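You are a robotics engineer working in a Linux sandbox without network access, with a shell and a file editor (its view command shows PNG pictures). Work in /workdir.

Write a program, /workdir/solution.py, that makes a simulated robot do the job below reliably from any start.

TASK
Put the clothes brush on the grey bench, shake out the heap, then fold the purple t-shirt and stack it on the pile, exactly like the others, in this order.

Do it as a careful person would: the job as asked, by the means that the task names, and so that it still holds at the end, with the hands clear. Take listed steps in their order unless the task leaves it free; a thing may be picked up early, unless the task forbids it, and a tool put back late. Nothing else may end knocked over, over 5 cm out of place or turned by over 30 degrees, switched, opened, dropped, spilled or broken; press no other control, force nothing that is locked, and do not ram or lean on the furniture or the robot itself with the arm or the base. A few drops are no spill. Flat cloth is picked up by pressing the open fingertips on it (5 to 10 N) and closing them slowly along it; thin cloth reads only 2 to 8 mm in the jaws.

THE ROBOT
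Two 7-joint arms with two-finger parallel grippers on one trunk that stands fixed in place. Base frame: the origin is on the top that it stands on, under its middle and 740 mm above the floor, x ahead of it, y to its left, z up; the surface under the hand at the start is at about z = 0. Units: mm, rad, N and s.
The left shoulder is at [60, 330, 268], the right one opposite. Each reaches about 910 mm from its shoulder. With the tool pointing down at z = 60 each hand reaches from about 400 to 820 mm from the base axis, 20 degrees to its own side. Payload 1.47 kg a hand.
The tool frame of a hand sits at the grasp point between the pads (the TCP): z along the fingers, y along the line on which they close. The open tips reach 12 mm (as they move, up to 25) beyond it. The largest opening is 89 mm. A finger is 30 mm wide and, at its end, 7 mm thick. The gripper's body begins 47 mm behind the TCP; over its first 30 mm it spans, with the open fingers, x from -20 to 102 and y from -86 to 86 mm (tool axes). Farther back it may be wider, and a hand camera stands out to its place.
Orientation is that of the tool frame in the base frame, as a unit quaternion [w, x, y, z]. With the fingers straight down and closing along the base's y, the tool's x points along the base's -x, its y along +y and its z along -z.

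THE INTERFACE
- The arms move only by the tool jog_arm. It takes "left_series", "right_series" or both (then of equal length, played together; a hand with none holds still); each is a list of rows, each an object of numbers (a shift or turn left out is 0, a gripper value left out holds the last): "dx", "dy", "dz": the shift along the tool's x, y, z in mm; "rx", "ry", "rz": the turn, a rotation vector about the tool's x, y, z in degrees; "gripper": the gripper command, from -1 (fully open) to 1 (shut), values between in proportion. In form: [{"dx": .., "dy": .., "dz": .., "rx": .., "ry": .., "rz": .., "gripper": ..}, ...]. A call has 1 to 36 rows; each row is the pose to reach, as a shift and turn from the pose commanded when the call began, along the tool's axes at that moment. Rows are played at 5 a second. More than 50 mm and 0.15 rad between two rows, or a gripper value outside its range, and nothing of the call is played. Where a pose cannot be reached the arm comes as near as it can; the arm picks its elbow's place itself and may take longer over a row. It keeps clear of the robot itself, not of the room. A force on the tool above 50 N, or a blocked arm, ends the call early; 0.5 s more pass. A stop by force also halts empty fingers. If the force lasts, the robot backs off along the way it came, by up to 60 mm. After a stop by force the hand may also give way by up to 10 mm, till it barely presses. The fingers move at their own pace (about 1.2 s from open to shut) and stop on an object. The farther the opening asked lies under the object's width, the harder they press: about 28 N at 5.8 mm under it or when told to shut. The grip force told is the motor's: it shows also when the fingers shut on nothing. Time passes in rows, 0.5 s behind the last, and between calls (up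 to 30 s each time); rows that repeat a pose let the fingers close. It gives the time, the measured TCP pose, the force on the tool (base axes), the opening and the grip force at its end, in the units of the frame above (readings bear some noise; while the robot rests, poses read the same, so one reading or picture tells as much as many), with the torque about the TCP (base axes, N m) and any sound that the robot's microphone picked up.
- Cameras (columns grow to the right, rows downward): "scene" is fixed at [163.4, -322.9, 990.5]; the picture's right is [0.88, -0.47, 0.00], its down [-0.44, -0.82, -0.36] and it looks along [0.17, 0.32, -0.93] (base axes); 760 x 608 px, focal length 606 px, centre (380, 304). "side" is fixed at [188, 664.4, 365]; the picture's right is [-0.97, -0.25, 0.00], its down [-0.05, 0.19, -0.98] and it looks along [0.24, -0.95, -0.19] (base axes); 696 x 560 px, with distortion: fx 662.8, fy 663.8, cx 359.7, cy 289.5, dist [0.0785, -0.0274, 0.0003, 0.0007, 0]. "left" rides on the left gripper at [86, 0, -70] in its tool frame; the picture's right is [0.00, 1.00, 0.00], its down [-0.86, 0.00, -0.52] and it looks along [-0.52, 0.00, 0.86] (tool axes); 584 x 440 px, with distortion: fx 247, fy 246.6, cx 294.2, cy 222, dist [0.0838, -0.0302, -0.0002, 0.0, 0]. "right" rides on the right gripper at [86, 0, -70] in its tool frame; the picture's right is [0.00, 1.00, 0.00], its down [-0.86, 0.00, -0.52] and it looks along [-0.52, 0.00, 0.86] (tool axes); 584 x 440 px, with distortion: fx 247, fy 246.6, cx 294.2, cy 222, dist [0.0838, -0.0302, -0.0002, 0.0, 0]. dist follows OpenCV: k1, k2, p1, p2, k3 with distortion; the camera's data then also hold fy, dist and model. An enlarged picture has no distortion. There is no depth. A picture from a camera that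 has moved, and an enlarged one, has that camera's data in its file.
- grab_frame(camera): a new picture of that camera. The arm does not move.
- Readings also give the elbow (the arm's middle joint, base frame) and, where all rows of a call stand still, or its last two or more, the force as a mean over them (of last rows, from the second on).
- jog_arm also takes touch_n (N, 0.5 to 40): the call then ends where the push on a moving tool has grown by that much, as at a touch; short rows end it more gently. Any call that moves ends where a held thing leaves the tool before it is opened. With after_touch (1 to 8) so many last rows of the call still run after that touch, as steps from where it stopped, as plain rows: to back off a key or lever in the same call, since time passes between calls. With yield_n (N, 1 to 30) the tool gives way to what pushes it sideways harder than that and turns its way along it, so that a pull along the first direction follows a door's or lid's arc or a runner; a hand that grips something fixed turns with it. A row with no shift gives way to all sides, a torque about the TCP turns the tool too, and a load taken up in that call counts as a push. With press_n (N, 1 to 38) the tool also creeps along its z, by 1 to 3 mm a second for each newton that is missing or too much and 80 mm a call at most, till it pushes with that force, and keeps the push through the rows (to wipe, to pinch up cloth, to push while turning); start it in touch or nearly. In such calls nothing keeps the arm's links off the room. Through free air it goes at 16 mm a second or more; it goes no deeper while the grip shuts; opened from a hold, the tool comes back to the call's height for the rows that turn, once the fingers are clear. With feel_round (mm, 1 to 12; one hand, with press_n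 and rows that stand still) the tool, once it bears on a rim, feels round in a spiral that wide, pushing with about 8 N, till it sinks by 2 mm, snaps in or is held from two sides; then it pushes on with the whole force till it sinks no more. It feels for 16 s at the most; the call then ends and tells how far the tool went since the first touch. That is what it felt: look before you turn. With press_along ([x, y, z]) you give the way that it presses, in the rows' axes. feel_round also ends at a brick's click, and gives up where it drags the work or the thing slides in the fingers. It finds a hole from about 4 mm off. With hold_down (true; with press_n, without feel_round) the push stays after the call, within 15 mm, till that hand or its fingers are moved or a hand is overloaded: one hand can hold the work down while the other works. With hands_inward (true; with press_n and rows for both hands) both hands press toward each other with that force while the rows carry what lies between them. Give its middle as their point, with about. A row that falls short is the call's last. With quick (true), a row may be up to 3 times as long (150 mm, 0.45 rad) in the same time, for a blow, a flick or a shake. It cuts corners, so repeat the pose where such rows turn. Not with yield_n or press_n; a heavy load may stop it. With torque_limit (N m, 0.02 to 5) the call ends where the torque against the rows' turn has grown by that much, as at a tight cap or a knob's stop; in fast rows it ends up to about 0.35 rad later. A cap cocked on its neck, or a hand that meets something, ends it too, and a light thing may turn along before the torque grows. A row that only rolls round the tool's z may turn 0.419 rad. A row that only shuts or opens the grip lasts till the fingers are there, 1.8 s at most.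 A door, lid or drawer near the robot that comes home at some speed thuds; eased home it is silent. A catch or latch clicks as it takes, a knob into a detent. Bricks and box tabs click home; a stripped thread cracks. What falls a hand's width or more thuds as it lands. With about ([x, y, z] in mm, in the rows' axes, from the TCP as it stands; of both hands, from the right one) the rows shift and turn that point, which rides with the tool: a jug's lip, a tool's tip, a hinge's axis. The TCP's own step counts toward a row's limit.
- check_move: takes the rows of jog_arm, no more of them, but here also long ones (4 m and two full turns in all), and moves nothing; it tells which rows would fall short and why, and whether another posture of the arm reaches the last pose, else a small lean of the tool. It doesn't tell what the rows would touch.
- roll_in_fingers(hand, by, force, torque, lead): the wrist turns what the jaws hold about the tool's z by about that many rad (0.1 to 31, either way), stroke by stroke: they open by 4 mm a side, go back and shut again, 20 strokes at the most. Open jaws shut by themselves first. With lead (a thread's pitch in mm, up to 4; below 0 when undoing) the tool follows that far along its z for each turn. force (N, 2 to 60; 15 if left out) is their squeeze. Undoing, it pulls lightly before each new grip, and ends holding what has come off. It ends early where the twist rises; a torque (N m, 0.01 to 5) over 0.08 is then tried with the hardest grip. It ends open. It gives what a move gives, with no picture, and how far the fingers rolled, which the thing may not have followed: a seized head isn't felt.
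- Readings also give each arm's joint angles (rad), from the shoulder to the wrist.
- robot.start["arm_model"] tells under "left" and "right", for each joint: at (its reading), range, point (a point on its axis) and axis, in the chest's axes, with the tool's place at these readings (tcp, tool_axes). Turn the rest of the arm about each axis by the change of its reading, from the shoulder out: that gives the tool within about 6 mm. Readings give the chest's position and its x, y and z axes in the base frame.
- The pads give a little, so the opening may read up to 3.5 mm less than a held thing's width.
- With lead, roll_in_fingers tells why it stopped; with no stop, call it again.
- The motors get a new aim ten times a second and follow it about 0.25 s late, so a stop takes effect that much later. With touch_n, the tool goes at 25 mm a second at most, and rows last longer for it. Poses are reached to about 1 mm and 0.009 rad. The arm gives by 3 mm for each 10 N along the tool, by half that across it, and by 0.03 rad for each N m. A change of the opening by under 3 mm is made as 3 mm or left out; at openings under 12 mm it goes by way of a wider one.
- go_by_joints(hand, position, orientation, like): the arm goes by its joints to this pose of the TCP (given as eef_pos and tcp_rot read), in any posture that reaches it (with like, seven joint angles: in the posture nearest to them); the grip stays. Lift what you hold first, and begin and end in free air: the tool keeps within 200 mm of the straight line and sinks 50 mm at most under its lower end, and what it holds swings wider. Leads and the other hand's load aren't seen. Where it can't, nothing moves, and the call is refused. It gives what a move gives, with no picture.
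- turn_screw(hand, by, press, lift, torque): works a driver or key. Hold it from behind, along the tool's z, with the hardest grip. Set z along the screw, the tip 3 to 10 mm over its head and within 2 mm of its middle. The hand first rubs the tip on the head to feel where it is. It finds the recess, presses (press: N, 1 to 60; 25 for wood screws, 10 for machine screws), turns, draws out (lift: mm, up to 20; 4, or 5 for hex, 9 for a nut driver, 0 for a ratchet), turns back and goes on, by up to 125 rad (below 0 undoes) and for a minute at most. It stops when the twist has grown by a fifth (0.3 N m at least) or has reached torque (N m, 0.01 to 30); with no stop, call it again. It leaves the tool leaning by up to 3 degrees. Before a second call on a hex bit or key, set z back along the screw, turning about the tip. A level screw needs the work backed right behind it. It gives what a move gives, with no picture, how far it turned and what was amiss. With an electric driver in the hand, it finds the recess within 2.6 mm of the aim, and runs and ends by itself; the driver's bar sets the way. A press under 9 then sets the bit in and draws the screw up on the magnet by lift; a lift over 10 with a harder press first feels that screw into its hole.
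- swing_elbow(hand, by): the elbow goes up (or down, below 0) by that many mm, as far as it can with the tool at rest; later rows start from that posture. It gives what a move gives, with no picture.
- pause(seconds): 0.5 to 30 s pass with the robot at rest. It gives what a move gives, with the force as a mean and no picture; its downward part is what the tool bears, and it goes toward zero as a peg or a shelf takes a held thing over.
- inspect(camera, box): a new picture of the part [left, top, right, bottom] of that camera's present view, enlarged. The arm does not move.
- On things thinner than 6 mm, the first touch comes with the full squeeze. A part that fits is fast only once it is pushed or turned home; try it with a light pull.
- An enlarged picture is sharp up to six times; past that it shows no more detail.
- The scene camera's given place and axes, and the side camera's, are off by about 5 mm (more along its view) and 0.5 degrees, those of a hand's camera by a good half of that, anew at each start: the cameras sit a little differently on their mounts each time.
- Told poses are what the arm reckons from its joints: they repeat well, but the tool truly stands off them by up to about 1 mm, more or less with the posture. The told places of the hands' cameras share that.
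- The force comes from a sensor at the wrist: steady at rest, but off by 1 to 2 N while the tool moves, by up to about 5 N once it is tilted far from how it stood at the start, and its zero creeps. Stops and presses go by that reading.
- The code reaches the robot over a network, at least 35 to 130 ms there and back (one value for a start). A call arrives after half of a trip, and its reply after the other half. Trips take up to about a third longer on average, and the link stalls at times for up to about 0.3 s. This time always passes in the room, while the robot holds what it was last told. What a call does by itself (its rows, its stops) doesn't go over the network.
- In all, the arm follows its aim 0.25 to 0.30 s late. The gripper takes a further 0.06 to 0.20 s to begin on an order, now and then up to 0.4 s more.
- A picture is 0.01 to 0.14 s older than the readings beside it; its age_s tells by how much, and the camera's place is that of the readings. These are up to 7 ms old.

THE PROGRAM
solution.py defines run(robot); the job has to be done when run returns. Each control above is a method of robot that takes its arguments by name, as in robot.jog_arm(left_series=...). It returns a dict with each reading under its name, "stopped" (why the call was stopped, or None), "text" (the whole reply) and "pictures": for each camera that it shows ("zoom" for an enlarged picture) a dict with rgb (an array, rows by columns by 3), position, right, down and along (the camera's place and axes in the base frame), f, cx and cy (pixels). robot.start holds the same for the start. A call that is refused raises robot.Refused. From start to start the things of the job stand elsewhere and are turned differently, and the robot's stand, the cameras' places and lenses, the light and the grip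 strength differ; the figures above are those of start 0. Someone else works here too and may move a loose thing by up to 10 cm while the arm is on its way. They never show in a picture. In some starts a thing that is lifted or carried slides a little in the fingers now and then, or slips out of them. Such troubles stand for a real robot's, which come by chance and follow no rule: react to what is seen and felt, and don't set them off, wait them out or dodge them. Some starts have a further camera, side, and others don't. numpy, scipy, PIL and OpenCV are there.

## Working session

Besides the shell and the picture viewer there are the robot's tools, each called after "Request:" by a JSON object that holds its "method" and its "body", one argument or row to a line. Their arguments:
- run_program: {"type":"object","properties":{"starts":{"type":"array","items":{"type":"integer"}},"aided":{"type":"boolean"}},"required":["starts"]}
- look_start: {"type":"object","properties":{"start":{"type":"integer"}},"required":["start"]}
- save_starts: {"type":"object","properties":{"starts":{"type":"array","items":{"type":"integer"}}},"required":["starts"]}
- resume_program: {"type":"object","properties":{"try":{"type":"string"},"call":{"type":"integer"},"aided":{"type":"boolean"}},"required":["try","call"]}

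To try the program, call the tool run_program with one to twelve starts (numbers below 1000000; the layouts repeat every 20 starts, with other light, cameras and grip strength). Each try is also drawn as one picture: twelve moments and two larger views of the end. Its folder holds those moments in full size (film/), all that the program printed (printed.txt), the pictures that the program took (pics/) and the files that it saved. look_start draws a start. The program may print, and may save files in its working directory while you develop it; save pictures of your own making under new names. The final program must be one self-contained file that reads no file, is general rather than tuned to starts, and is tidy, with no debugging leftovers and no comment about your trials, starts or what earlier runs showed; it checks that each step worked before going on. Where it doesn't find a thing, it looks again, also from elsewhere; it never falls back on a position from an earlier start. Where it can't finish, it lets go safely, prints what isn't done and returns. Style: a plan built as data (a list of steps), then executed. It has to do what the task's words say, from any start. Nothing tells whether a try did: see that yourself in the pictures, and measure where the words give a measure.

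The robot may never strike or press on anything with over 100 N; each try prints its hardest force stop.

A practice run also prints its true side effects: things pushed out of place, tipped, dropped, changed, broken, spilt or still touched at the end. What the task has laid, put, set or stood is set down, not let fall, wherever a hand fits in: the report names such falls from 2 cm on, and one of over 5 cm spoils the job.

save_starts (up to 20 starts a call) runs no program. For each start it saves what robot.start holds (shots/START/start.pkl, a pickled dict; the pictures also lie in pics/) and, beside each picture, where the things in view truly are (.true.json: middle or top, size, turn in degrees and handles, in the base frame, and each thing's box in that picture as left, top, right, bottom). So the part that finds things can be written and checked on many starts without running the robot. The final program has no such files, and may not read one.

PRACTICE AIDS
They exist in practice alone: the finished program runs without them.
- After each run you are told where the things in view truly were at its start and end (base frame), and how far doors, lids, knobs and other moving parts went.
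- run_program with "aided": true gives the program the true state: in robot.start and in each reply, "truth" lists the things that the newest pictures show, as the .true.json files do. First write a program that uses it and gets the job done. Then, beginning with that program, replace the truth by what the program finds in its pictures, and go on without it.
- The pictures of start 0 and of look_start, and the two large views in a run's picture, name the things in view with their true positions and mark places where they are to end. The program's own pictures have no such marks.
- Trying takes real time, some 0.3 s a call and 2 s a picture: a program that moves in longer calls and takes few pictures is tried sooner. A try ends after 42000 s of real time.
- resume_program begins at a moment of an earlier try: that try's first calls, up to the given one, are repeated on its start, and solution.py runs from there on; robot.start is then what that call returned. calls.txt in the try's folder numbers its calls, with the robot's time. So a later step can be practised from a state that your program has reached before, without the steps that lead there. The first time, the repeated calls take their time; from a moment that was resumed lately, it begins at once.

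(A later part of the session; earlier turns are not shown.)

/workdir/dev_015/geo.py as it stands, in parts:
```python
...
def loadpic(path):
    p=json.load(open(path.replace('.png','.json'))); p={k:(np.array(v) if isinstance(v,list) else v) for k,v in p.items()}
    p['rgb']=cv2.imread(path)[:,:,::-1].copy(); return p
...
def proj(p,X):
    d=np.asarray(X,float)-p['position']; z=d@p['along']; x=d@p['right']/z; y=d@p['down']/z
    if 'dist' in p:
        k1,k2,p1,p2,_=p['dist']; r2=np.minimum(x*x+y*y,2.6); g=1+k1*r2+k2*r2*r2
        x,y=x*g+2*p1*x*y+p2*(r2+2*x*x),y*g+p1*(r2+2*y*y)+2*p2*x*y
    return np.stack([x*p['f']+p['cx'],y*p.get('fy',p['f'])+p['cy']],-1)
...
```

```bash
cd /workdir && sed -n 361,700p dev/p4.py
```

```text
            self.arms.move({"left": [{"place": end + [110, 20], "z": 40}, {"opening": 60}, {}, {"z": 200}]}, speed=70)
            self.pinch_edge(bearing(start - end) + np.array([-15, 0, 15]))
            by_corner = True
        raise Trouble("the shirt does not hang loose")

    def stretch(self, width, shakes=2):
        """Lift the shirt, draw the hands apart till it pulls, and shake it."""
        self.arms.carry([{"z": 100}, {"place": [HANG_X + 40, self.hem_y + 320], "z": 580, "angle": 90, "width": width}, {}], speed=80)
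        if not self.arms.carry([{"width": 820}], speed=5, touch_n=3):
            raise Trouble("the shirt does not come taut")
        width = self.arms.bar()[5] - 6
        up, down = {"z": 580}, {"z": 490}
        self.arms.carry([{"width": width - 10}, *[down, down, up, up] * shakes, {"width": width}], speed=FAST)

    def lay_away(self, depth):
        """Lay the stretched shirt down so that the hands end at the wall."""
        y, width = sum(self.lane) / 2, self.arms.bar()[5]
        start, end = np.array([HANG_X, y]), np.array([self.room.back - 68, y])
        slope_from = np.clip(depth - 15, end[0] - start[0], 520)
        self.lay(start, end, slope_from, 14, min(width, self.lane[1] - self.lane[0] - 50))
        self.note_hold(end, width, -1, slope_from - (end[0] - start[0]))

    def lay_toward(self):
        """Lay the stretched shirt down so that the hands end near the robot; what hung on the far side ends on top."""
        y, width = self.hem_y + 312, self.arms.bar()[5]
        start, end = np.array([self.room.back - 75, y]), np.array([np.clip(self.room.back - 455, 180, 265), y])
        self.arms.carry([{"place": [min(start[0], 420), y], "z": 530}, {"place": start + [27, 0], "z": 515}, {}])
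        self.lay(start, end, length(end - start) - 10, 14)
        self.note_hold(end - [PLEAT, 0], width, 1)

    # ------------------------------------------------------------ spreading

    def see_fit(self):
        self.fit = Fit.best(self.see_shirt(), self.hold)
        self.face_up |= self.fit.face_up()

    def best_pair(self):
        """Of the landmarks in sight, the two that bring the shirt nearest to lying spread with its hem to the right."""
        ranks = {("shoulder", True): 0, ("sleeve", False): 2, ("shoulder", False): 2.5, ("sleeve", True): 3}
        spots, options = self.fit.spots() if self.fit.score > 150 else {}, []
        pinches = {key: self.easiest("right" if key[0] == "hem" else "left", *spots[key][:2]) for key in spots}
        upper = [key for key in spots if key[0] != "hem" and pinches[key][0] < math.inf]
        for left, right in itertools.product(upper, spots.keys() & {("hem", 1), ("hem", -1)}):
            span = spots[left][0] - spots[right][0]
            crossed = span[1] < -40 or (span[0] > 0 and span @ direction(outward("left", spots[left][0]) + 90) < 50)
            if length(span) > 230 and not crossed and pinches[right][0] < math.inf:
                ends = np.array([np.multiply(LANDMARKS[name][0], [1, side]) for name, side in (left, right)])
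                cost = ranks[left[0], left[1] == right[1]] + 2.5 * (length(ends - self.fit.held).max() < 110)
                cost += sum(spots[key][2] + pinches[key][0] / 80 for key in (left, right))
                options.append((cost, ends, {hand: (spots[key][0], pinches[key][1]) for key, hand in zip((left, right), HANDS)}))
        if options:
            return min(options, key=lambda option: option[0])[1:]
        if upper:
            key = min(upper, key=lambda key: (key[0] == "sleeve") + spots[key][2] + pinches[key][0] / 80)
            self.corner = spots[key][0], pinches[key][1]
        raise Trouble("no corners of the shirt can be made out that would bring its hem to the right")

    def spread(self):
        """Take better and better pairs of corners, till the shirt lies flat along the bench."""
        for _ in range(5):
            self.see_fit()
            if self.fit.fold_ends() is not None:
                return
            ends, spots = self.best_pair()
            self.pinch(spots)
            self.stretch(length(ends[1] - ends[0]) - 80)
            if ends[0, 1] * ends[1, 1] > 0:
                self.lay_toward()
            else:
                self.lay_away(np.abs((PATTERN - ends[0]) @ direction(bearing(ends[1] - ends[0]) + 90)).max())
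        raise Trouble("the shirt does not come to lie flat")

    # ------------------------------------------------------------ folding

    def pinch_line(self, ends):
        """Pinch a line along the bench: its shoulder end with the left hand, its hem end with the right."""
        axis = bearing(ends[1] - ends[0])
        self.pinch({hand: (end, self.easiest(hand, end, axis, 45)[1]) for hand, end in zip(HANDS, ends)})

    def fold_first_side(self):
        """Lifted by its far fold line and laid toward the robot, the shirt turns over, with that side folded onto it."""
        for _ in range(4):
            ends, turns_over = self.fit.fold_ends(), self.hold.trail[0] > 0
            if ends is None:
                raise Trouble("the shirt does not lie spread")
            face_up = self.face_up != turns_over
            self.pinch_line(ends)
            self.stretch(length(ends[1] - ends[0]) - 10, shakes=0)
            self.lay_toward()
            self.face_up = face_up
            self.see_fit()
            if turns_over and not self.face_up and self.second_fold() is not None:
                return
        raise Trouble("the first side does not fold")

    def second_fold(self):
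        """Where to pinch the sleeve and the hem, and where to bring them; None unless the first fold is straight and in its place."""
        ends, shirt = self.fit.fold_ends(), self.fit.shirt
        if ends is None:
            return None
        fold = shirt.edge[(shirt.normals[:, 0] < -0.8) & (shirt.edge[:, 1] < ends[0, 1]) & (shirt.edge[:, 1] > ends[1, 1])]
        if len(fold) < 40:
            return None
        line = np.polyfit(fold[:, 1], fold[:, 0], 1)
        halves = ends[:, 0] - FOLD_ENDS[:, 1] - np.polyval(line, ends[:, 1])
        if np.abs(np.polyval(line, fold[:, 1]) - fold[:, 0]).max() > 20 or (np.abs(halves - PACKET[1] / 2) > [28, 40]).any():
            return None
        spots = {hand: self.side_grip(hand, anchor, points) for hand, anchor, points in zip(HANDS, FOLD_ENDS, (SLEEVE_GRIPS, HEM_GRIPS))}
        if not all(spots.values()):
            return None
        grips, across = np.array([place for place, _ in spots.values()]), direction(-math.degrees(math.atan(line[0])))
        beyond = (grips[:, 0] - np.polyval(line, grips[:, 1])) * across[0] - np.clip(2 * halves[0], PACKET[1] - 5, PACKET[1] + 6)
        return spots, beyond, across

    def side_grip(self, hand, anchor, points):
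        """The place and heading of an early one of some points on the pattern's far side that lies well on the cloth."""
        side, options = [1, self.fit.free_side()], [(math.inf, 0, None)]
        for rank, place in enumerate(self.fit.locate(anchor * side, spread=170, share=0).place(points * side), 1):
            strain, heading = self.easiest(hand, place, 90)
            if value_at(self.fit.shirt.depth, place) > 18:
                options.append((strain + 10 * rank, rank, (place, heading)))
        return min(options)[2]

    def fold_second_side(self):
        spots, beyond, across = self.second_fold()
        self.pinch(spots)
        paths = {}
        for (hand, (grip, _)), radius in zip(spots.items(), beyond):
            way = 2 * radius - PLEAT - 8
            paths[hand] = [{"place": grip - share * way * across, "z": 16 + rise * (0.6 * radius - 5)}
                           for share, rise in ((0.03, 0.2), (0.25, 0.8), (0.55, 1.0), (0.85, 0.6), (1.0, 0.05))]
            paths[hand] += [{}, {"opening": 36}, {}, {"z": 130}]
        self.arms.move(paths, speed=35)
        self.seen = self.see_shirt(z=8)
        self.strip = self.seen.folded(90)
        self.check_shape(self.seen, self.strip, (660, PACKET[1]), (45, 24), 18)

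    def check_shape(self, shirt, box, size, tolerance, stray):
        if (np.abs(np.subtract(box.size, size)) > tolerance).any():
            raise Trouble(f"the folded shirt measures {box.size[0]:.0f} by {box.size[1]:.0f} mm")
        if np.abs(box.local(shirt.edge)[:, 1]).max() > box.size[1] / 2 + stray:
            raise Trouble("a part of the shirt sticks out")

    def end_spots(self, box, end, bite):
        """Where the inner fingers go at the two corners of an end; the left hand takes the far one."""
        edge = box.local(self.seen.edge) * [end, 1]
        sides = edge[np.abs(edge[:, 0] - box.size[0] / 2 + 78) < 34, 1]
        spots = {}
        for hand, across in zip(HANDS, (sides.min() + SCOOP["inset"], sides.max() - SCOOP["inset"])):
            along = edge[np.abs(edge[:, 1] - across) < 10, 0].max()
            spots[hand] = box.at(end * (along - bite), across)
        return spots

    def see_collar(self, angle):
        """The middle of the strip at its collar's points, seen by the hands that hold up its hem; or None."""
        shirt = Shirt(View([self.picture("left")], 6.0, self.room, fingers_open=False))
        hands = self.arms.bar()[:2]
        edge, normals = turned(shirt.edge - hands, -angle), turned(shirt.normals, -angle)
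        front = edge[(normals[:, 0] > 0.5) & (edge[:, 0] > 60) & (np.abs(edge[:, 1]) < 160)]
        if len(front) < 15:
            return None
        tip = np.sort(front[:, 0])[-2]
        sides = [edge[(side * normals[:, 1] > 0.85) & (side * edge[:, 1] > 80) & (np.abs(edge[:, 0] - tip + 85) < 35), 1] for side in (1, -1)]
        if min(map(len, sides)) < 3 or abs(np.median(sides[0]) - np.median(sides[1]) - self.strip.size[1]) > 40:
            return None
        return hands + turned([tip, np.mean([np.median(side) for side in sides])], angle)

    def fold_hem_over(self):
        """The strip is drawn along till both hands will reach its collar; then its hem goes over in a low arc."""
        self.find_pile(self.pile.middle)
        strip, z = self.strip, SCOOP["arc"]
        for hand, place in self.end_spots(strip, -1, SCOOP["hem_bite"]).items():
            self.scoop({hand: place}, strip.angle, SCOOP["hem_bite"], SCOOP["hem_thick"], SCOOP["hem_slant"])
            self.arms.move({hand: [{"z": 22, "tilt": 0, "slant": -12}]}, speed=SLOW)
        start, collar = self.arms.bar()[:2], strip.at(strip.size[0] / 2)
        pull = max(collar[1] - COLLAR_Y, 50)
        turn = np.array([max(start[0], 325 + 0.1 * pull), start[1] + 50 - pull])
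        angle = bearing(collar - turn)
        collar, along = collar - pull * direction(angle), direction(angle)
        self.arms.carry([{"z": 45, "speed": SLOW}, {"place": (3 * start + turn) / 4, "z": 90, "slant": -22},
                         {"place": turn, "z": z, "angle": angle - 90}])
        for before in (240, 190, 140):
            self.arms.carry([{"place": collar - before * along, "slant": 0}, {}])
            if (seen := self.see_collar(angle)) is not None:
                break
        else:
            raise Trouble("the collar is not in sight")
        end = seen - (SCOOP["short"] + SCOOP["grip"]) * along
        self.arms.carry([{"place": end - 90 * along, "z": z - 35}, {"place": end - 30 * along, "z": 62, "speed": SLOW},
                         *self.smoothing_release(end, 28, angle)])
        self.packet = Box(seen - PACKET[0] / 2 * along, PACKET, angle)
        self.see_packet("left", self.packet.at(70))
        self.check_shape(self.seen, self.packet, (self.strip.size[0] / 2, PACKET[1]), (30, 24), 15)

    def see_packet(self, hand, above):
        heights = 12 + PILE_HEIGHT * np.clip(1.2 - self.pile.distance(MAP) / 80, 0, 1)
        self.seen = Shirt(View(self.look({self.work_with(hand): above}, z=370), heights, self.room))
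        self.packet = self.seen.folded(self.packet.angle)

    def run_on_pile(self, width):
        """Where along the pile the hands start and end laying, as far as the right shoulder and the left arm allow."""
        pile = self.pile

        def roomy(along):
            tips = np.array([pile.at(along, side * width / 2) for side in (1, -1)])
            return length(tips - SHOULDER["right"][:2]).min() > SCOOP["crowd"] and tips[:, 0].min() > 110

        def in_reach(along):
            pose = [*pile.at(along + 25, width / 2), PILE_HEIGHT + 50, pile.angle + 90, 0, 0, SCOOP["end_slant"]]
            return self.room.lean("left", pose)[1][0] >= 0
        return (next(filter(roomy, np.arange(SCOOP["touch"], 0, 2.0)), 0.0),
                next(filter(in_reach, np.arange(SCOOP["finish"], 0, -5.0)), 0.0))

    def stack(self):
        """Hung by its open end and laid down away from the robot, the packet turns face up."""
        self.find_pile(self.pile.middle)
        packet, pile = self.packet, self.pile
        self.scoop(self.end_spots(packet, 1, SCOOP["bite"]), packet.angle + 180, SCOOP["bite"], SCOOP["thick"], SCOOP["slant"])
        bar, back = self.arms.bar(), -direction(packet.angle)
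        hang = self.strip.size[0] / 2 - SCOOP["held"]
        lifted = bar[:2] + 0.8 * hang * back + [0.9 * (150 - self.room.leeway("right")), 0]
        top, turn = PILE_HEIGHT + hang, pile.angle + 180 - packet.angle
        start, end = self.run_on_pile(bar[5])
        self.stacked = True
        turning_place, low = np.array([min(300, self.room.back - 380), lifted[1]]), PILE_HEIGHT + 28 + SCOOP["finish"] - end
        self.arms.carry([{"z": 30, "slant": -12, "speed": SLOW}, {"place": bar[:2] + 60 * back, "z": 100, "slant": 0, "speed": SLOW},
                         {"place": lifted, "z": hang + 10},
                         {"place": (lifted + turning_place) / 2, "z": top - 10, "angle": bar[4] + turn / 2, "slant": 28},
                         {"place": turning_place, "z": PILE_HEIGHT + 350, "angle": bar[4] + turn, "slant": SCOOP["start_slant"]},
                         {"place": np.maximum(pile.at(start), [260, -1000])}, {"place": pile.at(start), "speed": SLOW}, {}, {}])
        self.arms.carry([{"z": top + 2, "speed": SLOW}, {"place": pile.at(start + 12), "z": top - 30, "speed": SLOW},
                         {"place": pile.at(start + 100 - SCOOP["sag"]), "z": top - 100, "slant": 25, "speed": 35},
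                         {"place": pile.at(end - 35), "z": low + 27, "slant": SCOOP["end_slant"], "speed": 35},
                         *self.smoothing_release(pile.at(end), low, pile.angle)])

    def stroke(self, place, shift, force, turn=0.0):
        """Wipe the open fingertips over the shirt on the pile."""
        heading = heading_along("right", place, self.pile.angle)
        self.arms.move({"right": [{"place": place, "z": PILE_HEIGHT + 110, "heading": heading, **UPRIGHT, "opening": 80}]})
        self.arms.move({"right": [{"z": PILE_HEIGHT + 18}]}, speed=STEADY)
        self.arms.move({"right": [*[{}] * 6, {"place": place + shift, "heading": heading + turn}, {}]}, speed=6, press_n=force)
        self.arms.move({"right": [{"z": PILE_HEIGHT + 110}]}, speed=STEADY)

    def draw(self, place, shift):
        """Pinch the top layers of the shirt on the pile, and draw them along."""
        heading = heading_along("right", place, self.pile.angle + 90)
        self.pinch({"right": (place, heading)}, top=PILE_HEIGHT + 14, opening=44)
        z = PILE_HEIGHT + 24
        self.arms.move({"right": [{"z": z}, {"place": place + shift}, {}, {"opening": 44}, {}, {"z": z + 90, "speed": STEADY}]}, speed=12)

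    def edges_on_pile(self):
        """The near, far, right and left edges of the shirt, in the pile's axes."""
        self.packet = self.pile
        self.see_packet("right", self.pile.middle)
        low, high = np.percentile(self.pile.local(self.seen.edge), [1, 99], axis=0)
        return np.array([low[0], high[0], low[1], high[1]])

    def square_up(self):
        near, far, right, left = self.edges_on_pile()
        self.check_shape(self.seen, self.packet, PACKET, (30, 24), 15)
        if area(self.seen.print) < 450:
            raise Trouble("the shirt does not lie face up")

    # ------------------------------------------------------------ ending

    def let_go(self):
        """Put down whatever is held, open the hands above it, and part them one at a time."""
        hands = [hand for hand in HANDS if self.arms.opening[hand] < 25]
        self.arms.holding.clear()
        if hands:
            stages = [([{"z": min(130, *(self.arms.pose(hand)[2] for hand in hands))}], {"speed": STEADY}),
                      ([{"z": 20}], {"speed": 5, "touch_n": 4}), ([{"opening": 60}, {}, {"z": 220}], {"speed": STEADY})]
            for path, options in stages:
                with contextlib.suppress(Trouble, self.robot.Refused):
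                    self.arms.move(dict.fromkeys(hands, path), **options)
        for hand in ("left", "right", "left"):
            with contextlib.suppress(Trouble, self.robot.Refused):
                self.rest(hand)

    def clear_hands(self):
        self.rest(*HANDS)


@dataclass
class Step:
    name: str
    action: callable
    tries: int = 3
    back_to: str = None         # where to go on after a failure; by default this step is repeated


PLAN = [
    Step("look over the bench", Job.survey),
    Step("put the brush on the bench", Job.put_brush_on_bench, tries=5),
    Step("make room", Job.park_tray, tries=4),
    Step("shake out the heap", Job.shake_out, tries=5),
    Step("spread the shirt", Job.spread, tries=6, back_to="shake out the heap"),
    Step("fold the first side", Job.fold_first_side, tries=4, back_to="spread the shirt"),
    Step("fold the second side", Job.fold_second_side, back_to="shake out the heap"),
    Step("fold the hem over", Job.fold_hem_over, back_to="shake out the heap"),
    Step("stack the shirt on the pile", Job.stack, back_to="shake out the heap"),
    Step("square the shirt up", Job.square_up, back_to="shake out the heap"),
    Step("put the tray back", Job.return_tray),
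    Step("clear the hands", Job.clear_hands),
]


def run(robot):
    job = Job(robot)
    names = [step.name for step in PLAN]
    failures = dict.fromkeys(names, 0)
    index = 0
    while index < len(PLAN):
        step = PLAN[index]
        try:
            step.action(job)
            print(f"done: {step.name}")
            index += 1
        except (Trouble, robot.Refused) as trouble:
            print(f"could not {step.name}: {trouble}")
            failures[step.name] += 1
            if job.room:
                job.let_go()
            if failures[step.name] >= step.tries:
                print("not done: " + ", ".join(names[index:]))
                return
            index = names.index(step.back_to or step.name)
```

```bash
cd /workdir && cat dev/dbg.py dev/e9.py sim/lg.sh dev/crop.py dev/dm.py
```

```text
import time as _time, functools as _ft, traceback as _tb, builtins as _bi
DBG = dict(mock=None, limit=None, job=None, n=0, hours=2.4)
_run = run
class _Limit(BaseException): pass
def _fmt(v):
    if isinstance(v, np.ndarray): return str(v.round(1).tolist())
    if isinstance(v, (float, np.floating)): return f'{v:.1f}'
    if isinstance(v, dict): return '{' + ', '.join(f'{k}: {_fmt(x)}' for k, x in v.items()) + '}'
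    if isinstance(v, (list, tuple)): return '(' + ', '.join(map(_fmt, v)) + ')'
    if isinstance(v, Box): return f'Box{_fmt((v.middle, v.size, v.angle))}'
    if isinstance(v, (str, int, bool, type(None), np.integer, np.bool_)): return str(v)
    return type(v).__name__
PLAN[8].tries = PLAN[9].tries = 1
def log(*a): _bi.print(f"{DBG['job'].arms.now['clock']:6.1f}", *map(_fmt, a), file=DBG['log'], flush=True)
def _after(cls, name, fn):
    old = getattr(cls, name)
    @_ft.wraps(old)
    def new(self, *a, **k):
        r = old(self, *a, **k)
        try: fn(self, r, *a, **k)
        except Exception: log('dbg error', _tb.format_exc())
        return r
    setattr(cls, name, new)
def _image(shirt):
    v = shirt.view
    im = np.clip(np.exp(np.dstack([v.light + v.tint[..., 1], v.light, v.light + v.tint[..., 0]])) * 190 * v.seen[..., None], 0, 255).astype('u1')
    for c in to_cells(shirt.edge): im[c[1], c[0]] = (0, 255, 255)
    return im
def _save(im, tag):
    r = DBG['job'].room; a, b = to_cells([r.near + 60, r.left - 1120]), to_cells([r.back + 20, r.left + 40]); a = np.maximum(a, 0)
    im = np.ascontiguousarray(im[a[1]:b[1], a[0]:b[0]][::-1, ::-1]); DBG['n'] += 1
    cv2.putText(im, f"{DBG['n']} {DBG['job'].arms.now['clock']:.0f}s {tag}", (3, 14), 0, .45, (0, 255, 0)); cv2.imwrite(f"d{DBG['n']:02d}.png", im)
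def _shirt(self, r, *a, **k):
    DBG['shirt'] = self; _save(_image(self), f'area {area(self.mask) / 1000:.0f} hid {self.hidden:.0f}')
def _fit(self, r, *a, **k):
    f = self.fit; im = _image(f.shirt)
    for part, c in ((f.main, (0, 255, 0)), (f.flap, (255, 200, 0))):
        for p in to_cells(part.place(SEAM)[f.flat(part) > 0]): im[p[1], p[0]] = c
    cv2.polylines(im, [to_cells(f.hold.ends)], False, (0, 0, 255))
    for p in to_cells(f.shirt.printed()): im[p[1], p[0]] = (255, 255, 255)
    spots = f.spots()
    for s in spots.values(): cv2.circle(im, to_cells(s[0]).tolist(), 4, (0, 128, 255))
    DBG['n'] -= 1; _save(im, f'fit {f.score:.0f} up {f.face_up()} hid {f.shirt.hidden:.0f}')
    log('FIT', DBG['n'], f.score, 'held', f.held, 'up', f.face_up(), 'ends', f.fold_ends(), list(spots))
    if m := DBG['mock']:
        log('   true held', DBG.get('held'))
def _send(self, r, rows, options):
    n = self.now; DBG['calls'] = DBG.get('calls', 0) + 1
    log('  jog', len(rows), options, n['stopped'] or '', *[f"| {h[0]} {self.pose(h)[:5].round().astype(int).tolist()} gap {self.gap(h)} g{n[h + '_grip_force']} F{n[h + '_force']} e{np.round(n[h + '_elbow']).astype(int).tolist()} q{_fmt(np.array(n[h + '_joint angles'])[[0, 1, 2, 4, 6]])}" for h in rows[0]])
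    if 'short' in n['text'] or ('press_n' not in options and not n['stopped'] and any(length(self.tcp(h)[0] - rows[-1][h][0]) > 5 for h in rows[-1])):
        log('   TEXT', [self.tcp(h)[0] - rows[-1][h][0] for h in rows[-1]], {k: v for k, v in n.items() if not k.startswith(('left_', 'right_', 'chest', 'pict', 'text', 'truth'))}, n['text'][:520].replace('\n', ' / '), *[n[h + '_joint angles'].__repr__() for h in HANDS])
    if (m := DBG['mock']) and all(m.att.values()): DBG['held'] = np.array([m.c.U[m.att[h][0]].mean(0)[::-1] for h in HANDS])
    if DBG['limit'](): raise _Limit
_after(Shirt, '__init__', _shirt); _after(Job, 'see_fit', _fit); _after(Arms, 'send', _send)
def _trace(name):
    old = getattr(Job, name)
    @_ft.wraps(old)
    def new(self, *a, **k):
        log('>', name, a, k or '')
        r = old(self, *a, **k)
        if r is not None: log('<', name, r)
        return r
    setattr(Job, name, new)
for _n in 'find grasp free_place pinch scoop lay shake_and_trail stretch lay_toward lay_away best_pair second_fold check_shape note_hold carry_tray see_collar end_spots stroke draw edges_on_pile run_on_pile take_off_pile'.split():
    if hasattr(Job, _n): _trace(_n)
def _step(step):
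    old = step.action
    def new(job):
        DBG['job'] = job; DBG['step'] = step.name; log('=====', step.name, f"real {(_time.time() - DBG['t0']) / 60:.0f} min")
        if DBG['mock']: DBG['mock'].tag = step.name
        if step.name == DBG.get('until'): raise _Limit
        try: return old(job)
        except Exception as e: log('!!!!!', step.name, repr(e)); raise
    step.action = new
for _s in PLAN: _step(_s)
def _shot(job, tag):
    if DBG['mock']: return
    DBG['s'] = DBG.get('s', 0) + 1; ims = []
    for cam in ('scene', 'side'):
        if cam in job.robot.start['pictures']: ims.append(cv2.resize(job.robot.grab_frame(camera=cam)['pictures'][cam]['rgb'][..., ::-1], (700, 560)))
    im = np.hstack(ims); cv2.putText(im, f"s{DBG['s']} {job.arms.now['clock']:.0f}s {tag}", (3, 550), 0, .9, (0, 255, 0), 2); cv2.imwrite(f"s{DBG['s']:02d}.jpg", im); log('SHOT', DBG['s'], tag)
for _n in ('shake_and_trail', 'stretch', 'see_shirt', 'see_packet', 'scoop', 'see_collar'): _after(Job, _n, lambda self, r, *a, _n=_n, **k: _shot(self, _n))
_after(Arms, 'unwind', lambda self, r, hand, *a: log('UNWIND', hand, self.now[hand + '_joint angles']))
_carry = Arms.carry
def _carry2(self, path, **k):
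    r = _carry(self, path, **k)
    if DBG.get('step', '').startswith('stack') and path[0].get('z') == 30:
        _shot(DBG['job'], 'hang')
        if not DBG['mock']: [DBG['job'].robot.grab_frame(camera=h) for h in HANDS]
    return r
Arms.carry = _carry2
_check = Job.check_shape
def _check2(self, shirt, box, size, tolerance, stray):
    try: _check(self, shirt, box, size, tolerance, stray)
    except Trouble as t:
        log('LENIENT', str(t)); _check(self, shirt, box, size, (90, 90) if size[0] < 500 else (70, 45), 90 if size[0] < 500 else 60)
Job.check_shape = _check2
def _truth(self, r, *a, **k):
    for t in DBG.get('truth') or []:
        if 'purple' in t['name']:
            loc = lambda P: self.pile.local(np.array(P)[..., :2]).round() if self.stacked else np.array(P)[..., :2]
            log('TRUE', {k: (loc(v) if k in ('corners', 'own_corners', 'neck', 'centre') else v) for k, v in t.items() if k not in ('name', 'box')})
        if 'pink' in t['name'] and self.stacked: log('TRUE pink', self.pile.local(t['centre'][:2]), t['yaw'] + 90 - self.pile.angle)
_pic = Job.picture
def _pic2(self, hand):
    grab = self.robot.grab_frame
    class R:
        def grab_frame(_, **k): r = grab(**k); DBG['truth'] = r.get('truth'); return r
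    robot, self.robot = self.robot, R()
    try: return _pic(self, hand)
    finally: self.robot = robot
Job.picture = _pic2
for _n in ('see_shirt', 'see_packet'): _after(Job, _n, _truth)
_VAR = {}
def run(robot):
    import os, re
    SCOOP.update(_VAR.get(int(re.findall(r'\d+', os.getcwd())[-1]) % 20, {}))
    DBG.update(log=open('log.txt', 'w'), n=0, t0=_time.time())
    if not DBG['mock']: DBG['limit'] = lambda: _time.time() - DBG['t0'] > DBG['hours'] * 3600 or DBG['job'].arms.now['clock'] > DBG.get('clock', 1e9)
    try: _run(robot)
    except _Limit: print('limit')

def _op(job, op, E):
    near, far, right, left = E; pile = job.pile; mid = (right + left) / 2; u, v = direction(pile.angle), direction(pile.angle + 90)
    d = float(np.clip(2 * (362 - (far - near)), 24, 56)); log('OP', op, 'd', d)
    if op == 'shoulders':
        for side in (1, -1): job.draw(pile.at(far - 68, mid + side * 92), max(d - 18, 8) * u)
    if op == 'chest': job.draw(pile.at(far - 135, mid), max(d - 18, 8) * u)
    if op == 'light': job.stroke(pile.at(far - 130, mid), 30 * u, 2)
    if op == 'neck': job.stroke(pile.at(far - 45, mid), 25 * u, 3)
    if op == 'side': job.stroke(pile.at((near + far) / 2, mid), -np.sign(mid) * 16 * v, 8)
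    if op == 'side15': job.stroke(pile.at((near + far) / 2, mid), -np.sign(mid) * 16 * v, 15)
    if op == 'back': job.stroke(pile.at(near + 80, mid), -16 * u, 8)
    if op == 'drawback': job.draw(pile.at(near + 60, mid), -12 * u)
    if op == 'turn': job.stroke(pile.at((near + far) / 2, mid), 0 * u, 10, turn=-math.copysign(6, job.packet.angle - pile.angle))
def _square(job):
    E = job.edges_on_pile(); log('PACKET', job.packet)
    for op in SCOOP['ops'].split():
        if op == 'redo':
            DBG['clock'] = job.arms.now['clock'] + 150; job.take_off_pile(); job.see_shirt(); raise _Limit
        try: _op(job, op, E)
        except Trouble as t: log('!!!!! OP', op, repr(t)); job.let_go()
        E = job.edges_on_pile(); log('PACKET', job.packet)
PLAN[9].action = _square; _step(PLAN[9]); DBG['hours'] = 3.0
_A = dict(short=17., bite=42., thick=13., held=12., touch=-215., finish=98.)
_B = dict(short=62., bite=62., thick=9., force=6., held=36., touch=-198., finish=108.)
_C = dict(_B, thick=7.)
_D = dict(_B, short=50., bite=54., thick=8., held=30., finish=112.)
_VAR = {0: dict(_A, ops='shoulders side back turn'), 2: dict(_B, ops='light side back chest redo'), 3: dict(_C, ops='neck back side15 shoulders'), 4: dict(_B, ops='chest side turn drawback'),
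        7: dict(_A, ops='chest back drawback side'), 9: dict(_D, ops='light side back shoulders'), 12: dict(_B, ops='shoulders side15 back'), 13: dict(_D, ops='neck back side turn redo'),
        15: dict(_B, ops='back drawback chest side'), 16: dict(_A, ops='light chest side back'), 17: dict(_C, ops='shoulders side back turn'), 19: dict(_D, ops='chest side back')}
for _k in range(20): _VAR.setdefault(_k, dict(_B, ops='shoulders chest light neck side back drawback turn redo'))
#!/bin/bash
f=$1; [ -d /tmp/mk/$1 ] && f=/tmp/mk/$1 || f=/workdir/runs/$1
awk -v a=$2 -v b=$3 '$1>=a && $1<=b' $f/log.txt | sed 's/ gap [0-9.]* g[0-9.]* F\[[^]]*\]//g; s/, /,/g' | cut -c1-${4:-230}; echo
# crop.py cols size(mm) px  spec...   spec = runDir:pic:x:y:angle:z   (angle direction is drawn UP)
import sys; sys.path.insert(0,'/workdir/dev')
from geo import *
def crop(path,x,y,a,z,size=460,px=400,box=(372,286)):
    p=loadpic(path); t=np.linspace(size/2,-size/2,px); A,B=np.meshgrid(t,t,indexing='ij'); c,s=np.cos(np.radians(a)),np.sin(np.radians(a))
    uv=proj(p,np.dstack([x+A*c-B*s,y+A*s+B*c,np.full_like(A,z)])).astype('f4')
    im=cv2.remap(p['rgb'],uv[...,0],uv[...,1],cv2.INTER_CUBIC).astype('f4'); im=np.clip(im*215/np.percentile(im,97),0,255).astype('u1')[...,::-1].copy()
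    k=px/size
    if box: cv2.rectangle(im,(int(px/2-box[1]/2*k),int(px/2-box[0]/2*k)),(int(px/2+box[1]/2*k),int(px/2+box[0]/2*k)),(0,255,0),1)
    cv2.putText(im,path.split('runs/')[-1].replace('_start',' ').replace('/pics/',' '),(2,12),0,.42,(0,255,255)); return im
def grid(ims,cols,out='/tmp/m.png'):
    ims=list(ims)+[0*ims[0]]*(-len(ims)%cols); cv2.imwrite(out,np.vstack([np.hstack(ims[i:i+cols]) for i in range(0,len(ims),cols)]))
if __name__=='__main__':
    cols,size,px=map(int,sys.argv[1:4]); ims=[]
    for sp in sys.argv[4:]:
        d,n,*v=sp.split(':'); ims.append(crop(glob.glob(f'/workdir/runs/{d}/pics/{n}_*.png')[0],*map(float,v),size,px))
    grid(ims,cols)
# dm.py width cols run start...  : the fit pictures of starts, one row each
import sys,glob,cv2,numpy as np,re
w,cols,run=int(sys.argv[1]),int(sys.argv[2]),sys.argv[3]; ims=[]
for s in sys.argv[4:]:
    d=f'/workdir/runs/{run}_start{s}'; ns=[int(l.split()[2]) for l in open(d+'/log.txt') if ' FIT ' in l]; row=[]
    for n in ns:
        im=cv2.imread(f'{d}/d{n:02d}.png'); im=cv2.resize(im,(w,int(w*.64)),interpolation=cv2.INTER_AREA); cv2.putText(im,s,(3,int(w*.62)),0,.6,(0,255,255),2); row.append(im)
    ims+=row+[np.zeros((int(w*.64),w,3),'u1')]*(-len(row)%cols)
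cv2.imwrite('/tmp/m.png',np.vstack([np.hstack(ims[i:i+cols]) for i in range(0,len(ims),cols)]))
```

```bash
cd /workdir && for s in 52 57; do echo "#### $s"; awk '/===== fold the hem over/{f=1} f' runs/015_start$s/log.txt | grep -E 'OP|PACKET|edges_on_pile \(|< edges|TRUE|=====|SHOT|< see_collar|check_shape|< run_on' | cut -c1-420; done
```

```text
#### 52
 364.3 ===== fold the hem over real 114 min
 388.0 SHOT 14 scoop
 398.2 SHOT 15 scoop
 408.1 < see_collar [348.3, 279.5]
 408.1 SHOT 16 see_collar
 425.4 SHOT 17 see_packet
 425.4 TRUE {centre: [371.0, 81.0], corners: [[224.0, 241.0], [229.0, -78.0], [510.0, -66.0], [486.0, 253.0]], top_z: 39.0, own_corners: [[402.0, 237.0], [277.0, 224.0], [424.0, 140.0], [499.0, 139.0]], lies_open: 0.3, neck: [364.0, 258.0]}
 425.4 > check_shape (Shirt, Box([364.5, 98.9], (355.4, 298.2), 91.8), (342.6, 284.0), (30, 24), 15) 
 425.4 ===== stack the shirt on the pile real 125 min
 453.5 SHOT 18 scoop
 453.5 < run_on_pile (-198.0, 108.0)
 472.0 SHOT 19 hang
 479.9 ===== square the shirt up real 138 min
 479.9 > edges_on_pile () 
 493.7 SHOT 20 see_packet
 493.7 TRUE {centre: [-10.0, -3.0], corners: [[-152.0, 131.0], [-149.0, -152.0], [168.0, -118.0], [149.0, 118.0]], top_z: 102.0, own_corners: [[151.0, 44.0], [144.0, -67.0], [-12.0, 23.0], [-5.0, 118.0]], lies_open: 0.2, neck: [114.0, 13.0]}
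 493.7 TRUE pink [2.9, 1.0] -1.0
 493.7 < edges_on_pile [-161.9, 166.9, -154.1, 130.0]
 493.7 PACKET Box([334.6, -587.1], (328.6, 284.0), 8.6)
 493.7 OP shoulders d 56.0
 519.7 > edges_on_pile () 
 523.1 SHOT 21 see_packet
 523.1 TRUE {centre: [8.0, -6.0], corners: [[-133.0, 130.0], [-129.0, -154.0], [175.0, -125.0], [168.0, 116.0]], top_z: 87.0, own_corners: [[164.0, 34.0], [157.0, -69.0], [0.0, 22.0], [-3.0, 120.0]], lies_open: 0.2, neck: [169.0, 8.0]}
 523.1 TRUE pink [2.9, 1.0] -1.0
 523.1 < edges_on_pile [-140.1, 195.8, -156.1, 131.8]
 523.1 PACKET Box([360.6, -583.2], (334.4, 289.0), 9.0)
 523.1 OP side15 d 52.2
 532.5 > edges_on_pile () 
 535.4 SHOT 22 see_packet
 535.4 TRUE {centre: [7.0, -4.0], corners: [[-137.0, 129.0], [-127.0, -153.0], [173.0, -124.0], [168.0, 116.0]], top_z: 84.0, own_corners: [[163.0, 34.0], [158.0, -68.0], [1.0, 25.0], [-3.0, 122.0]], lies_open: 0.2, neck: [168.0, 9.0]}
 535.4 TRUE pink [3.9, 0.9] -1.0
 535.4 < edges_on_pile [-140.6, 193.6, -154.9, 131.4]
 535.4 PACKET Box([359.7, -582.5], (333.2, 286.7), 9.0)
 535.4 OP back d 55.5
 542.5 > edges_on_pile () 
 545.5 SHOT 23 see_packet
 545.5 TRUE {centre: [4.0, -3.0], corners: [[-146.0, 129.0], [-134.0, -154.0], [173.0, -124.0], [166.0, 117.0]], top_z: 79.0, own_corners: [[163.0, 34.0], [157.0, -68.0], [1.0, 25.0], [-3.0, 122.0]], lies_open: 0.3, neck: [168.0, 9.0]}
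 545.5 TRUE pink [2.9, 1.0] -1.0
 545.5 < edges_on_pile [-148.1, 191.7, -154.7, 131.8]
 545.5 PACKET Box([354.1, -583.1], (337.8, 287.0), 9.1)
 545.5 ===== put the tray back real 150 min
 589.1 ===== clear the hands real 151 min
#### 57
 477.2 ===== fold the hem over real 132 min
 499.4 SHOT 17 scoop
 510.6 SHOT 18 scoop
 520.5 < see_collar [381.2, 280.9]
 520.5 SHOT 19 see_collar
 533.3 SHOT 20 see_packet
 533.3 TRUE {centre: [406.0, 86.0], corners: [[246.0, 229.0], [259.0, -77.0], [552.0, -51.0], [515.0, 253.0]], top_z: 49.0, own_corners: [[463.0, 254.0], [324.0, 233.0], [464.0, 131.0], [487.0, 106.0]], lies_open: 0.3, neck: [402.0, 261.0]}
 533.3 > check_shape (Shirt, Box([389.8, 99.6], (352.2, 302.9), 93.5), (339.2, 284.0), (30, 24), 15) 
 533.3 ===== stack the shirt on the pile real 142 min
 552.5 SHOT 21 scoop
 552.5 < run_on_pile (-198.0, 108.0)
 575.5 SHOT 22 hang
 583.3 ===== square the shirt up real 157 min
 583.3 > edges_on_pile () 
 591.1 SHOT 23 see_packet
 591.1 TRUE {centre: [1.0, 14.0], corners: [[-152.0, -128.0], [153.0, -132.0], [181.0, 125.0], [-128.0, 151.0]], top_z: 99.0, own_corners: [[158.0, 76.0], [162.0, -57.0], [-6.0, 22.0], [-4.0, 105.0]], lies_open: 0.3, neck: [158.0, 20.0]}
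 591.1 TRUE pink [-0.3, -3.8] 0.0
 591.1 < edges_on_pile [-154.1, 185.0, -136.2, 159.2]
 591.1 PACKET Box([412.9, -392.2], (336.6, 291.7), -16.6)
 591.1 OP shoulders d 45.7
 619.6 > edges_on_pile () 
 622.7 SHOT 24 see_packet
 622.7 TRUE {centre: [14.0, 16.0], corners: [[-139.0, -124.0], [158.0, -136.0], [196.0, 127.0], [-104.0, 162.0]], top_z: 89.0, own_corners: [[192.0, 77.0], [164.0, -59.0], [-0.0, 28.0], [10.0, 108.0]], lies_open: 0.3, neck: [176.0, 18.0]}
 622.7 TRUE pink [-0.3, -3.8] 0.0
 622.7 < edges_on_pile [-137.2, 194.0, -136.6, 165.8]
 622.7 PACKET Box([426.9, -393.3], (324.7, 299.9), -17.4)
 622.7 OP side d 56.0
 628.9 > edges_on_pile () 
 631.0 SHOT 25 see_packet
 631.0 TRUE {centre: [14.0, 13.0], corners: [[-140.0, -124.0], [158.0, -136.0], [194.0, 126.0], [-106.0, 158.0]], top_z: 89.0, own_corners: [[190.0, 76.0], [164.0, -60.0], [2.0, 21.0], [8.0, 104.0]], lies_open: 0.3, neck: [176.0, 17.0]}
 631.0 TRUE pink [-0.3, -3.8] 0.0
 631.0 < edges_on_pile [-136.6, 193.6, -136.9, 161.2]
 631.0 PACKET Box([427.2, -396.5], (323.7, 293.8), -17.1)
 631.0 OP back d 56.0
 637.8 > edges_on_pile () 
 640.7 SHOT 26 see_packet
 640.7 TRUE {centre: [10.0, 13.0], corners: [[-144.0, -124.0], [158.0, -136.0], [193.0, 127.0], [-111.0, 158.0]], top_z: 89.0, own_corners: [[189.0, 75.0], [163.0, -59.0], [1.0, 26.0], [4.0, 103.0]], lies_open: 0.3, neck: [176.0, 17.0]}
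 640.7 TRUE pink [-0.3, -3.8] 0.0
 640.7 < edges_on_pile [-140.9, 191.7, -136.2, 157.1]
 640.7 PACKET Box([423.2, -396.8], (327.6, 289.4), -17.0)
 640.7 OP turn d 56.0
 647.9 > edges_on_pile () 
 650.0 SHOT 27 see_packet
 650.0 TRUE {centre: [10.0, 13.0], corners: [[-144.0, -124.0], [158.0, -136.0], [193.0, 127.0], [-111.0, 158.0]], top_z: 88.0, own_corners: [[189.0, 75.0], [164.0, -59.0], [2.0, 28.0], [5.0, 104.0]], lies_open: 0.3, neck: [176.0, 17.0]}
 650.0 TRUE pink [-0.3, -3.8] 0.0
 650.0 < edges_on_pile [-140.6, 192.9, -136.9, 158.0]
 650.0 PACKET Box([424.3, -397.0], (327.6, 290.6), -17.0)
 650.0 ===== put the tray back real 171 min
 699.8 ===== clear the hands real 171 min
```

```bash
cd /workdir && for s in 52 57; do ls runs/015_start$s/pics | tail -42 | tr '\n' ' '; echo; done; grep -n 'pile' runs/015_start52/log.txt | grep -E '< find' | tail -3;  grep -E '< find ' runs/015_start52/log.txt | tail -8;  grep -E '< find ' runs/015_start57/log.txt | tail -8
```

```text
262_right.json 262_right.png 277_scene.json 277_scene.png 278_side.json 278_side.png 284_scene.json 284_scene.png 285_side.json 285_side.png 286_left.json 286_left.png 287_right.json 287_right.png 295_right.json 295_right.png 296_scene.json 296_scene.png 297_side.json 297_side.png 309_right.json 309_right.png 310_scene.json 310_scene.png 311_side.json 311_side.png 319_right.json 319_right.png 320_scene.json 320_scene.png 321_side.json 321_side.png 328_right.json 328_right.png 329_scene.json 329_scene.png 330_side.json 330_side.png 335_right.json 335_right.png 353_left.json 353_left.png 
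371_scene.json 371_scene.png 372_side.json 372_side.png 373_left.json 373_left.png 374_right.json 374_right.png 380_right.json 380_right.png 381_scene.json 381_scene.png 382_side.json 382_side.png 394_right.json 394_right.png 395_scene.json 395_scene.png 396_side.json 396_side.png 403_right.json 403_right.png 404_scene.json 404_scene.png 405_side.json 405_side.png 412_right.json 412_right.png 413_scene.json 413_scene.png 414_side.json 414_side.png 421_right.json 421_right.png 422_scene.json 422_scene.png 423_side.json 423_side.png 428_right.json 428_right.png 454_left.json 454_left.png 
  17.5 < find (Box([305.0, -478.8], (120.0, 47.5), 0.0), 74.0)
  40.4 < find (Box([522.5, -800.0], (115.0, 40.0), 0.0), 30.0)
  45.2 < find (Box([323.1, 219.2], (310.3, 231.0), -14.5), 50.0)
  88.4 < find (Box([-7.5, -596.2], (307.5, 230.0), -90.0), 50.0)
 374.8 < find (Box([331.6, -578.5], (341.8, 274.1), 6.5), 44.0)
 431.7 < find (Box([331.2, -579.4], (341.2, 274.0), 7.0), 44.0)
 552.4 < find (Box([-7.5, -596.2], (307.5, 230.0), -90.0), 50.0)
 589.1 < find (Box([319.2, 226.3], (309.8, 230.5), -14.5), 50.0)
  35.3 < find (Box([563.8, -673.8], (117.5, 42.5), 0.0), 30.0)
  39.2 < find (Box([404.9, 366.0], (310.8, 231.0), -27.5), 50.0)
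  75.0 < find (Box([405.8, 363.8], (310.7, 230.9), -28.0), 50.0)
 124.4 < find (Box([28.8, -596.2], (307.5, 227.5), -90.0), 50.0)
 487.7 < find (Box([398.6, -398.2], (340.8, 274.6), -14.0), 44.0)
 540.5 < find (Box([398.2, -398.4], (341.3, 274.1), -14.0), 44.0)
 655.7 < find (Box([28.8, -596.2], (307.5, 227.5), -90.0), 50.0)
 699.8 < find (Box([398.8, 368.7], (310.3, 230.8), -27.5), 50.0)
```

```bash
cd /workdir && python3 dev/crop.py 4 480 440 015_start52:295:331:-579:7:56 015_start52:309:331:-579:7:56 015_start52:319:331:-579:7:56 015_start52:328:331:-579:7:56 015_start57:380:398:-398:-14:56 015_start57:394:398:-398:-14:56 015_start57:403:398:-398:-14:56 015_start57:421:398:-398:-14:56
```

```text
(no output)
```

View /tmp/m.png

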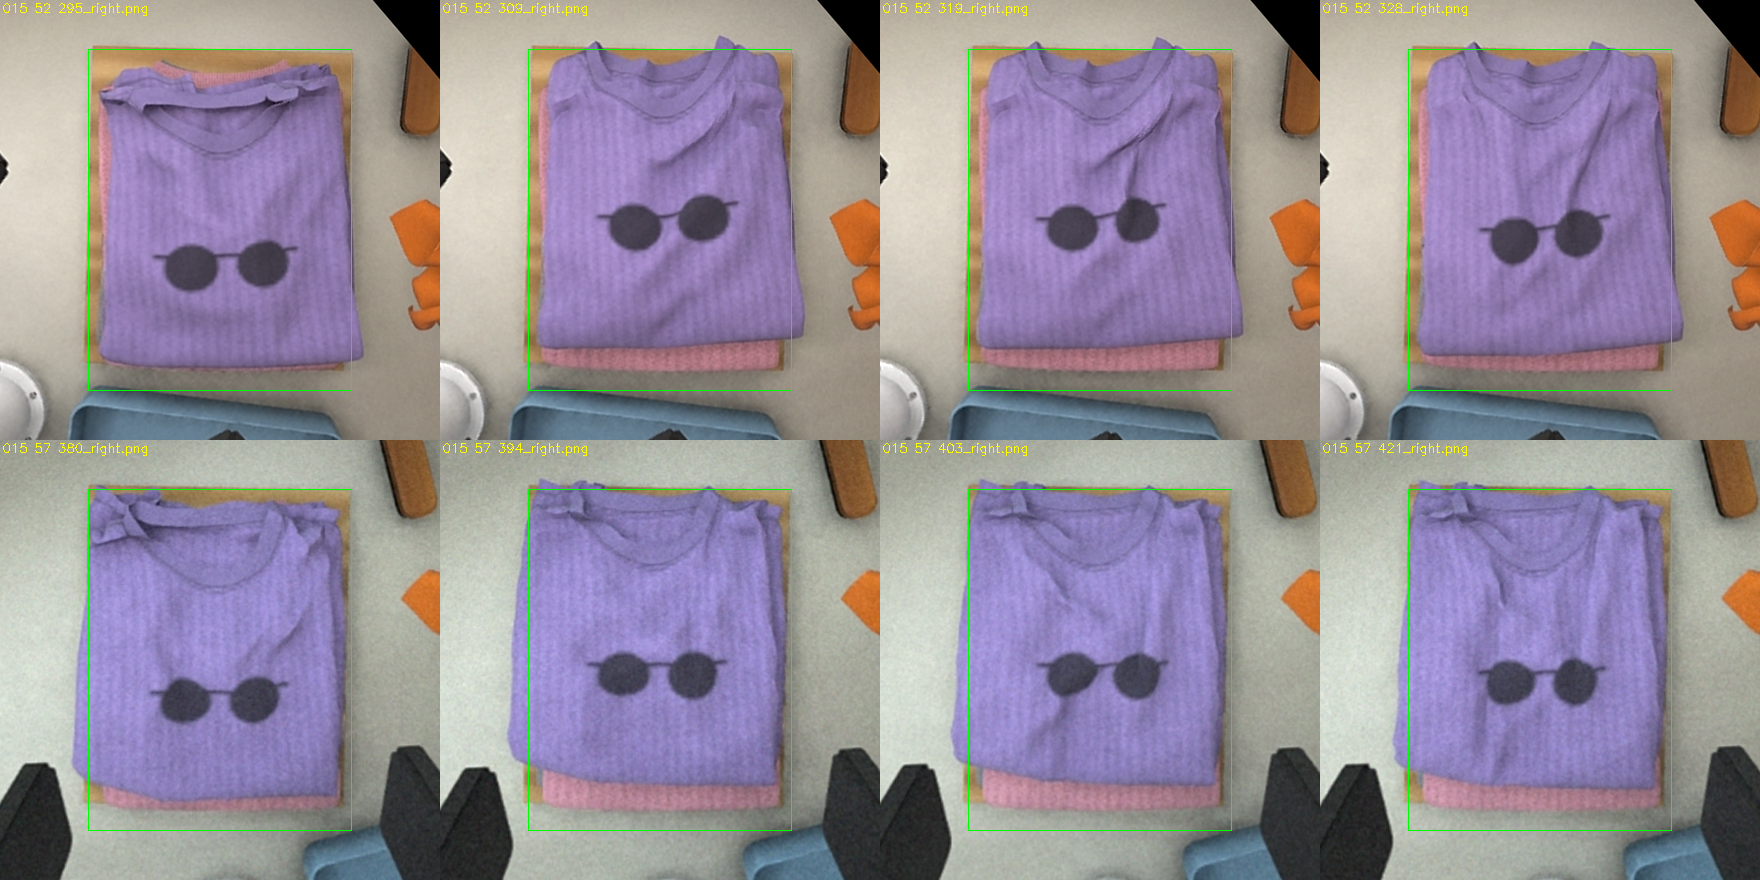

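```bash
cd /workdir && ls runs/015_start52 runs/015_start52/film | head -80; python3 - <<'E'
import sys; sys.path.insert(0,'dev')
from geo import *
ims=[]
for d,ns,c in (('015_start52',('285_side','297_side','311_side','330_side'),(331,-579)),('015_start57',('372_side','382_side','396_side','423_side'),(398,-398))):
  for n in ns:
    p=loadpic(f'runs/{d}/pics/{n}.png'); u,v=proj(p,np.array([*c,130 if n==ns[0] else 60.]))
    w=130 if n!=ns[0] else 200
    im=cv2.getRectSubPix(p['rgb'],(2*w,int(1.4*w)),(float(u),float(v-(60 if n==ns[0] else 0))))
    ims.append(cv2.resize(im,(480,336),interpolation=cv2.INTER_CUBIC)[...,::-1])
cv2.imwrite('/tmp/m.png',np.vstack([np.hstack(ims[:4]),np.hstack(ims[4:])]))
E
```

```text
runs/015_start52:
calls.txt
d01.png
d02.png
d03.png
d04.png
d05.png
d06.png
d07.png
d08.png
d09.png
d10.png
d11.png
d12.png
d13.png
d14.png
d15.png
d16.png
d17.png
d18.png
d19.png
d20.png
d21.png
film
film.png
log.txt
pics
printed.txt
s01.jpg
s02.jpg
s03.jpg
s04.jpg
s05.jpg
s06.jpg
s07.jpg
s08.jpg
s09.jpg
s10.jpg
s11.jpg
s12.jpg
s13.jpg
s14.jpg
s15.jpg
s16.jpg
s17.jpg
s18.jpg
s19.jpg
s20.jpg
s21.jpg
s22.jpg
s23.jpg
solution.py

runs/015_start52/film:
00_0s.png
01_39s.png
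02_91s.png
03_129s.png
04_164s.png
05_243s.png
06_305s.png
07_388s.png
08_426s.png
09_472s.png
10_536s.png
11_594s.png
```

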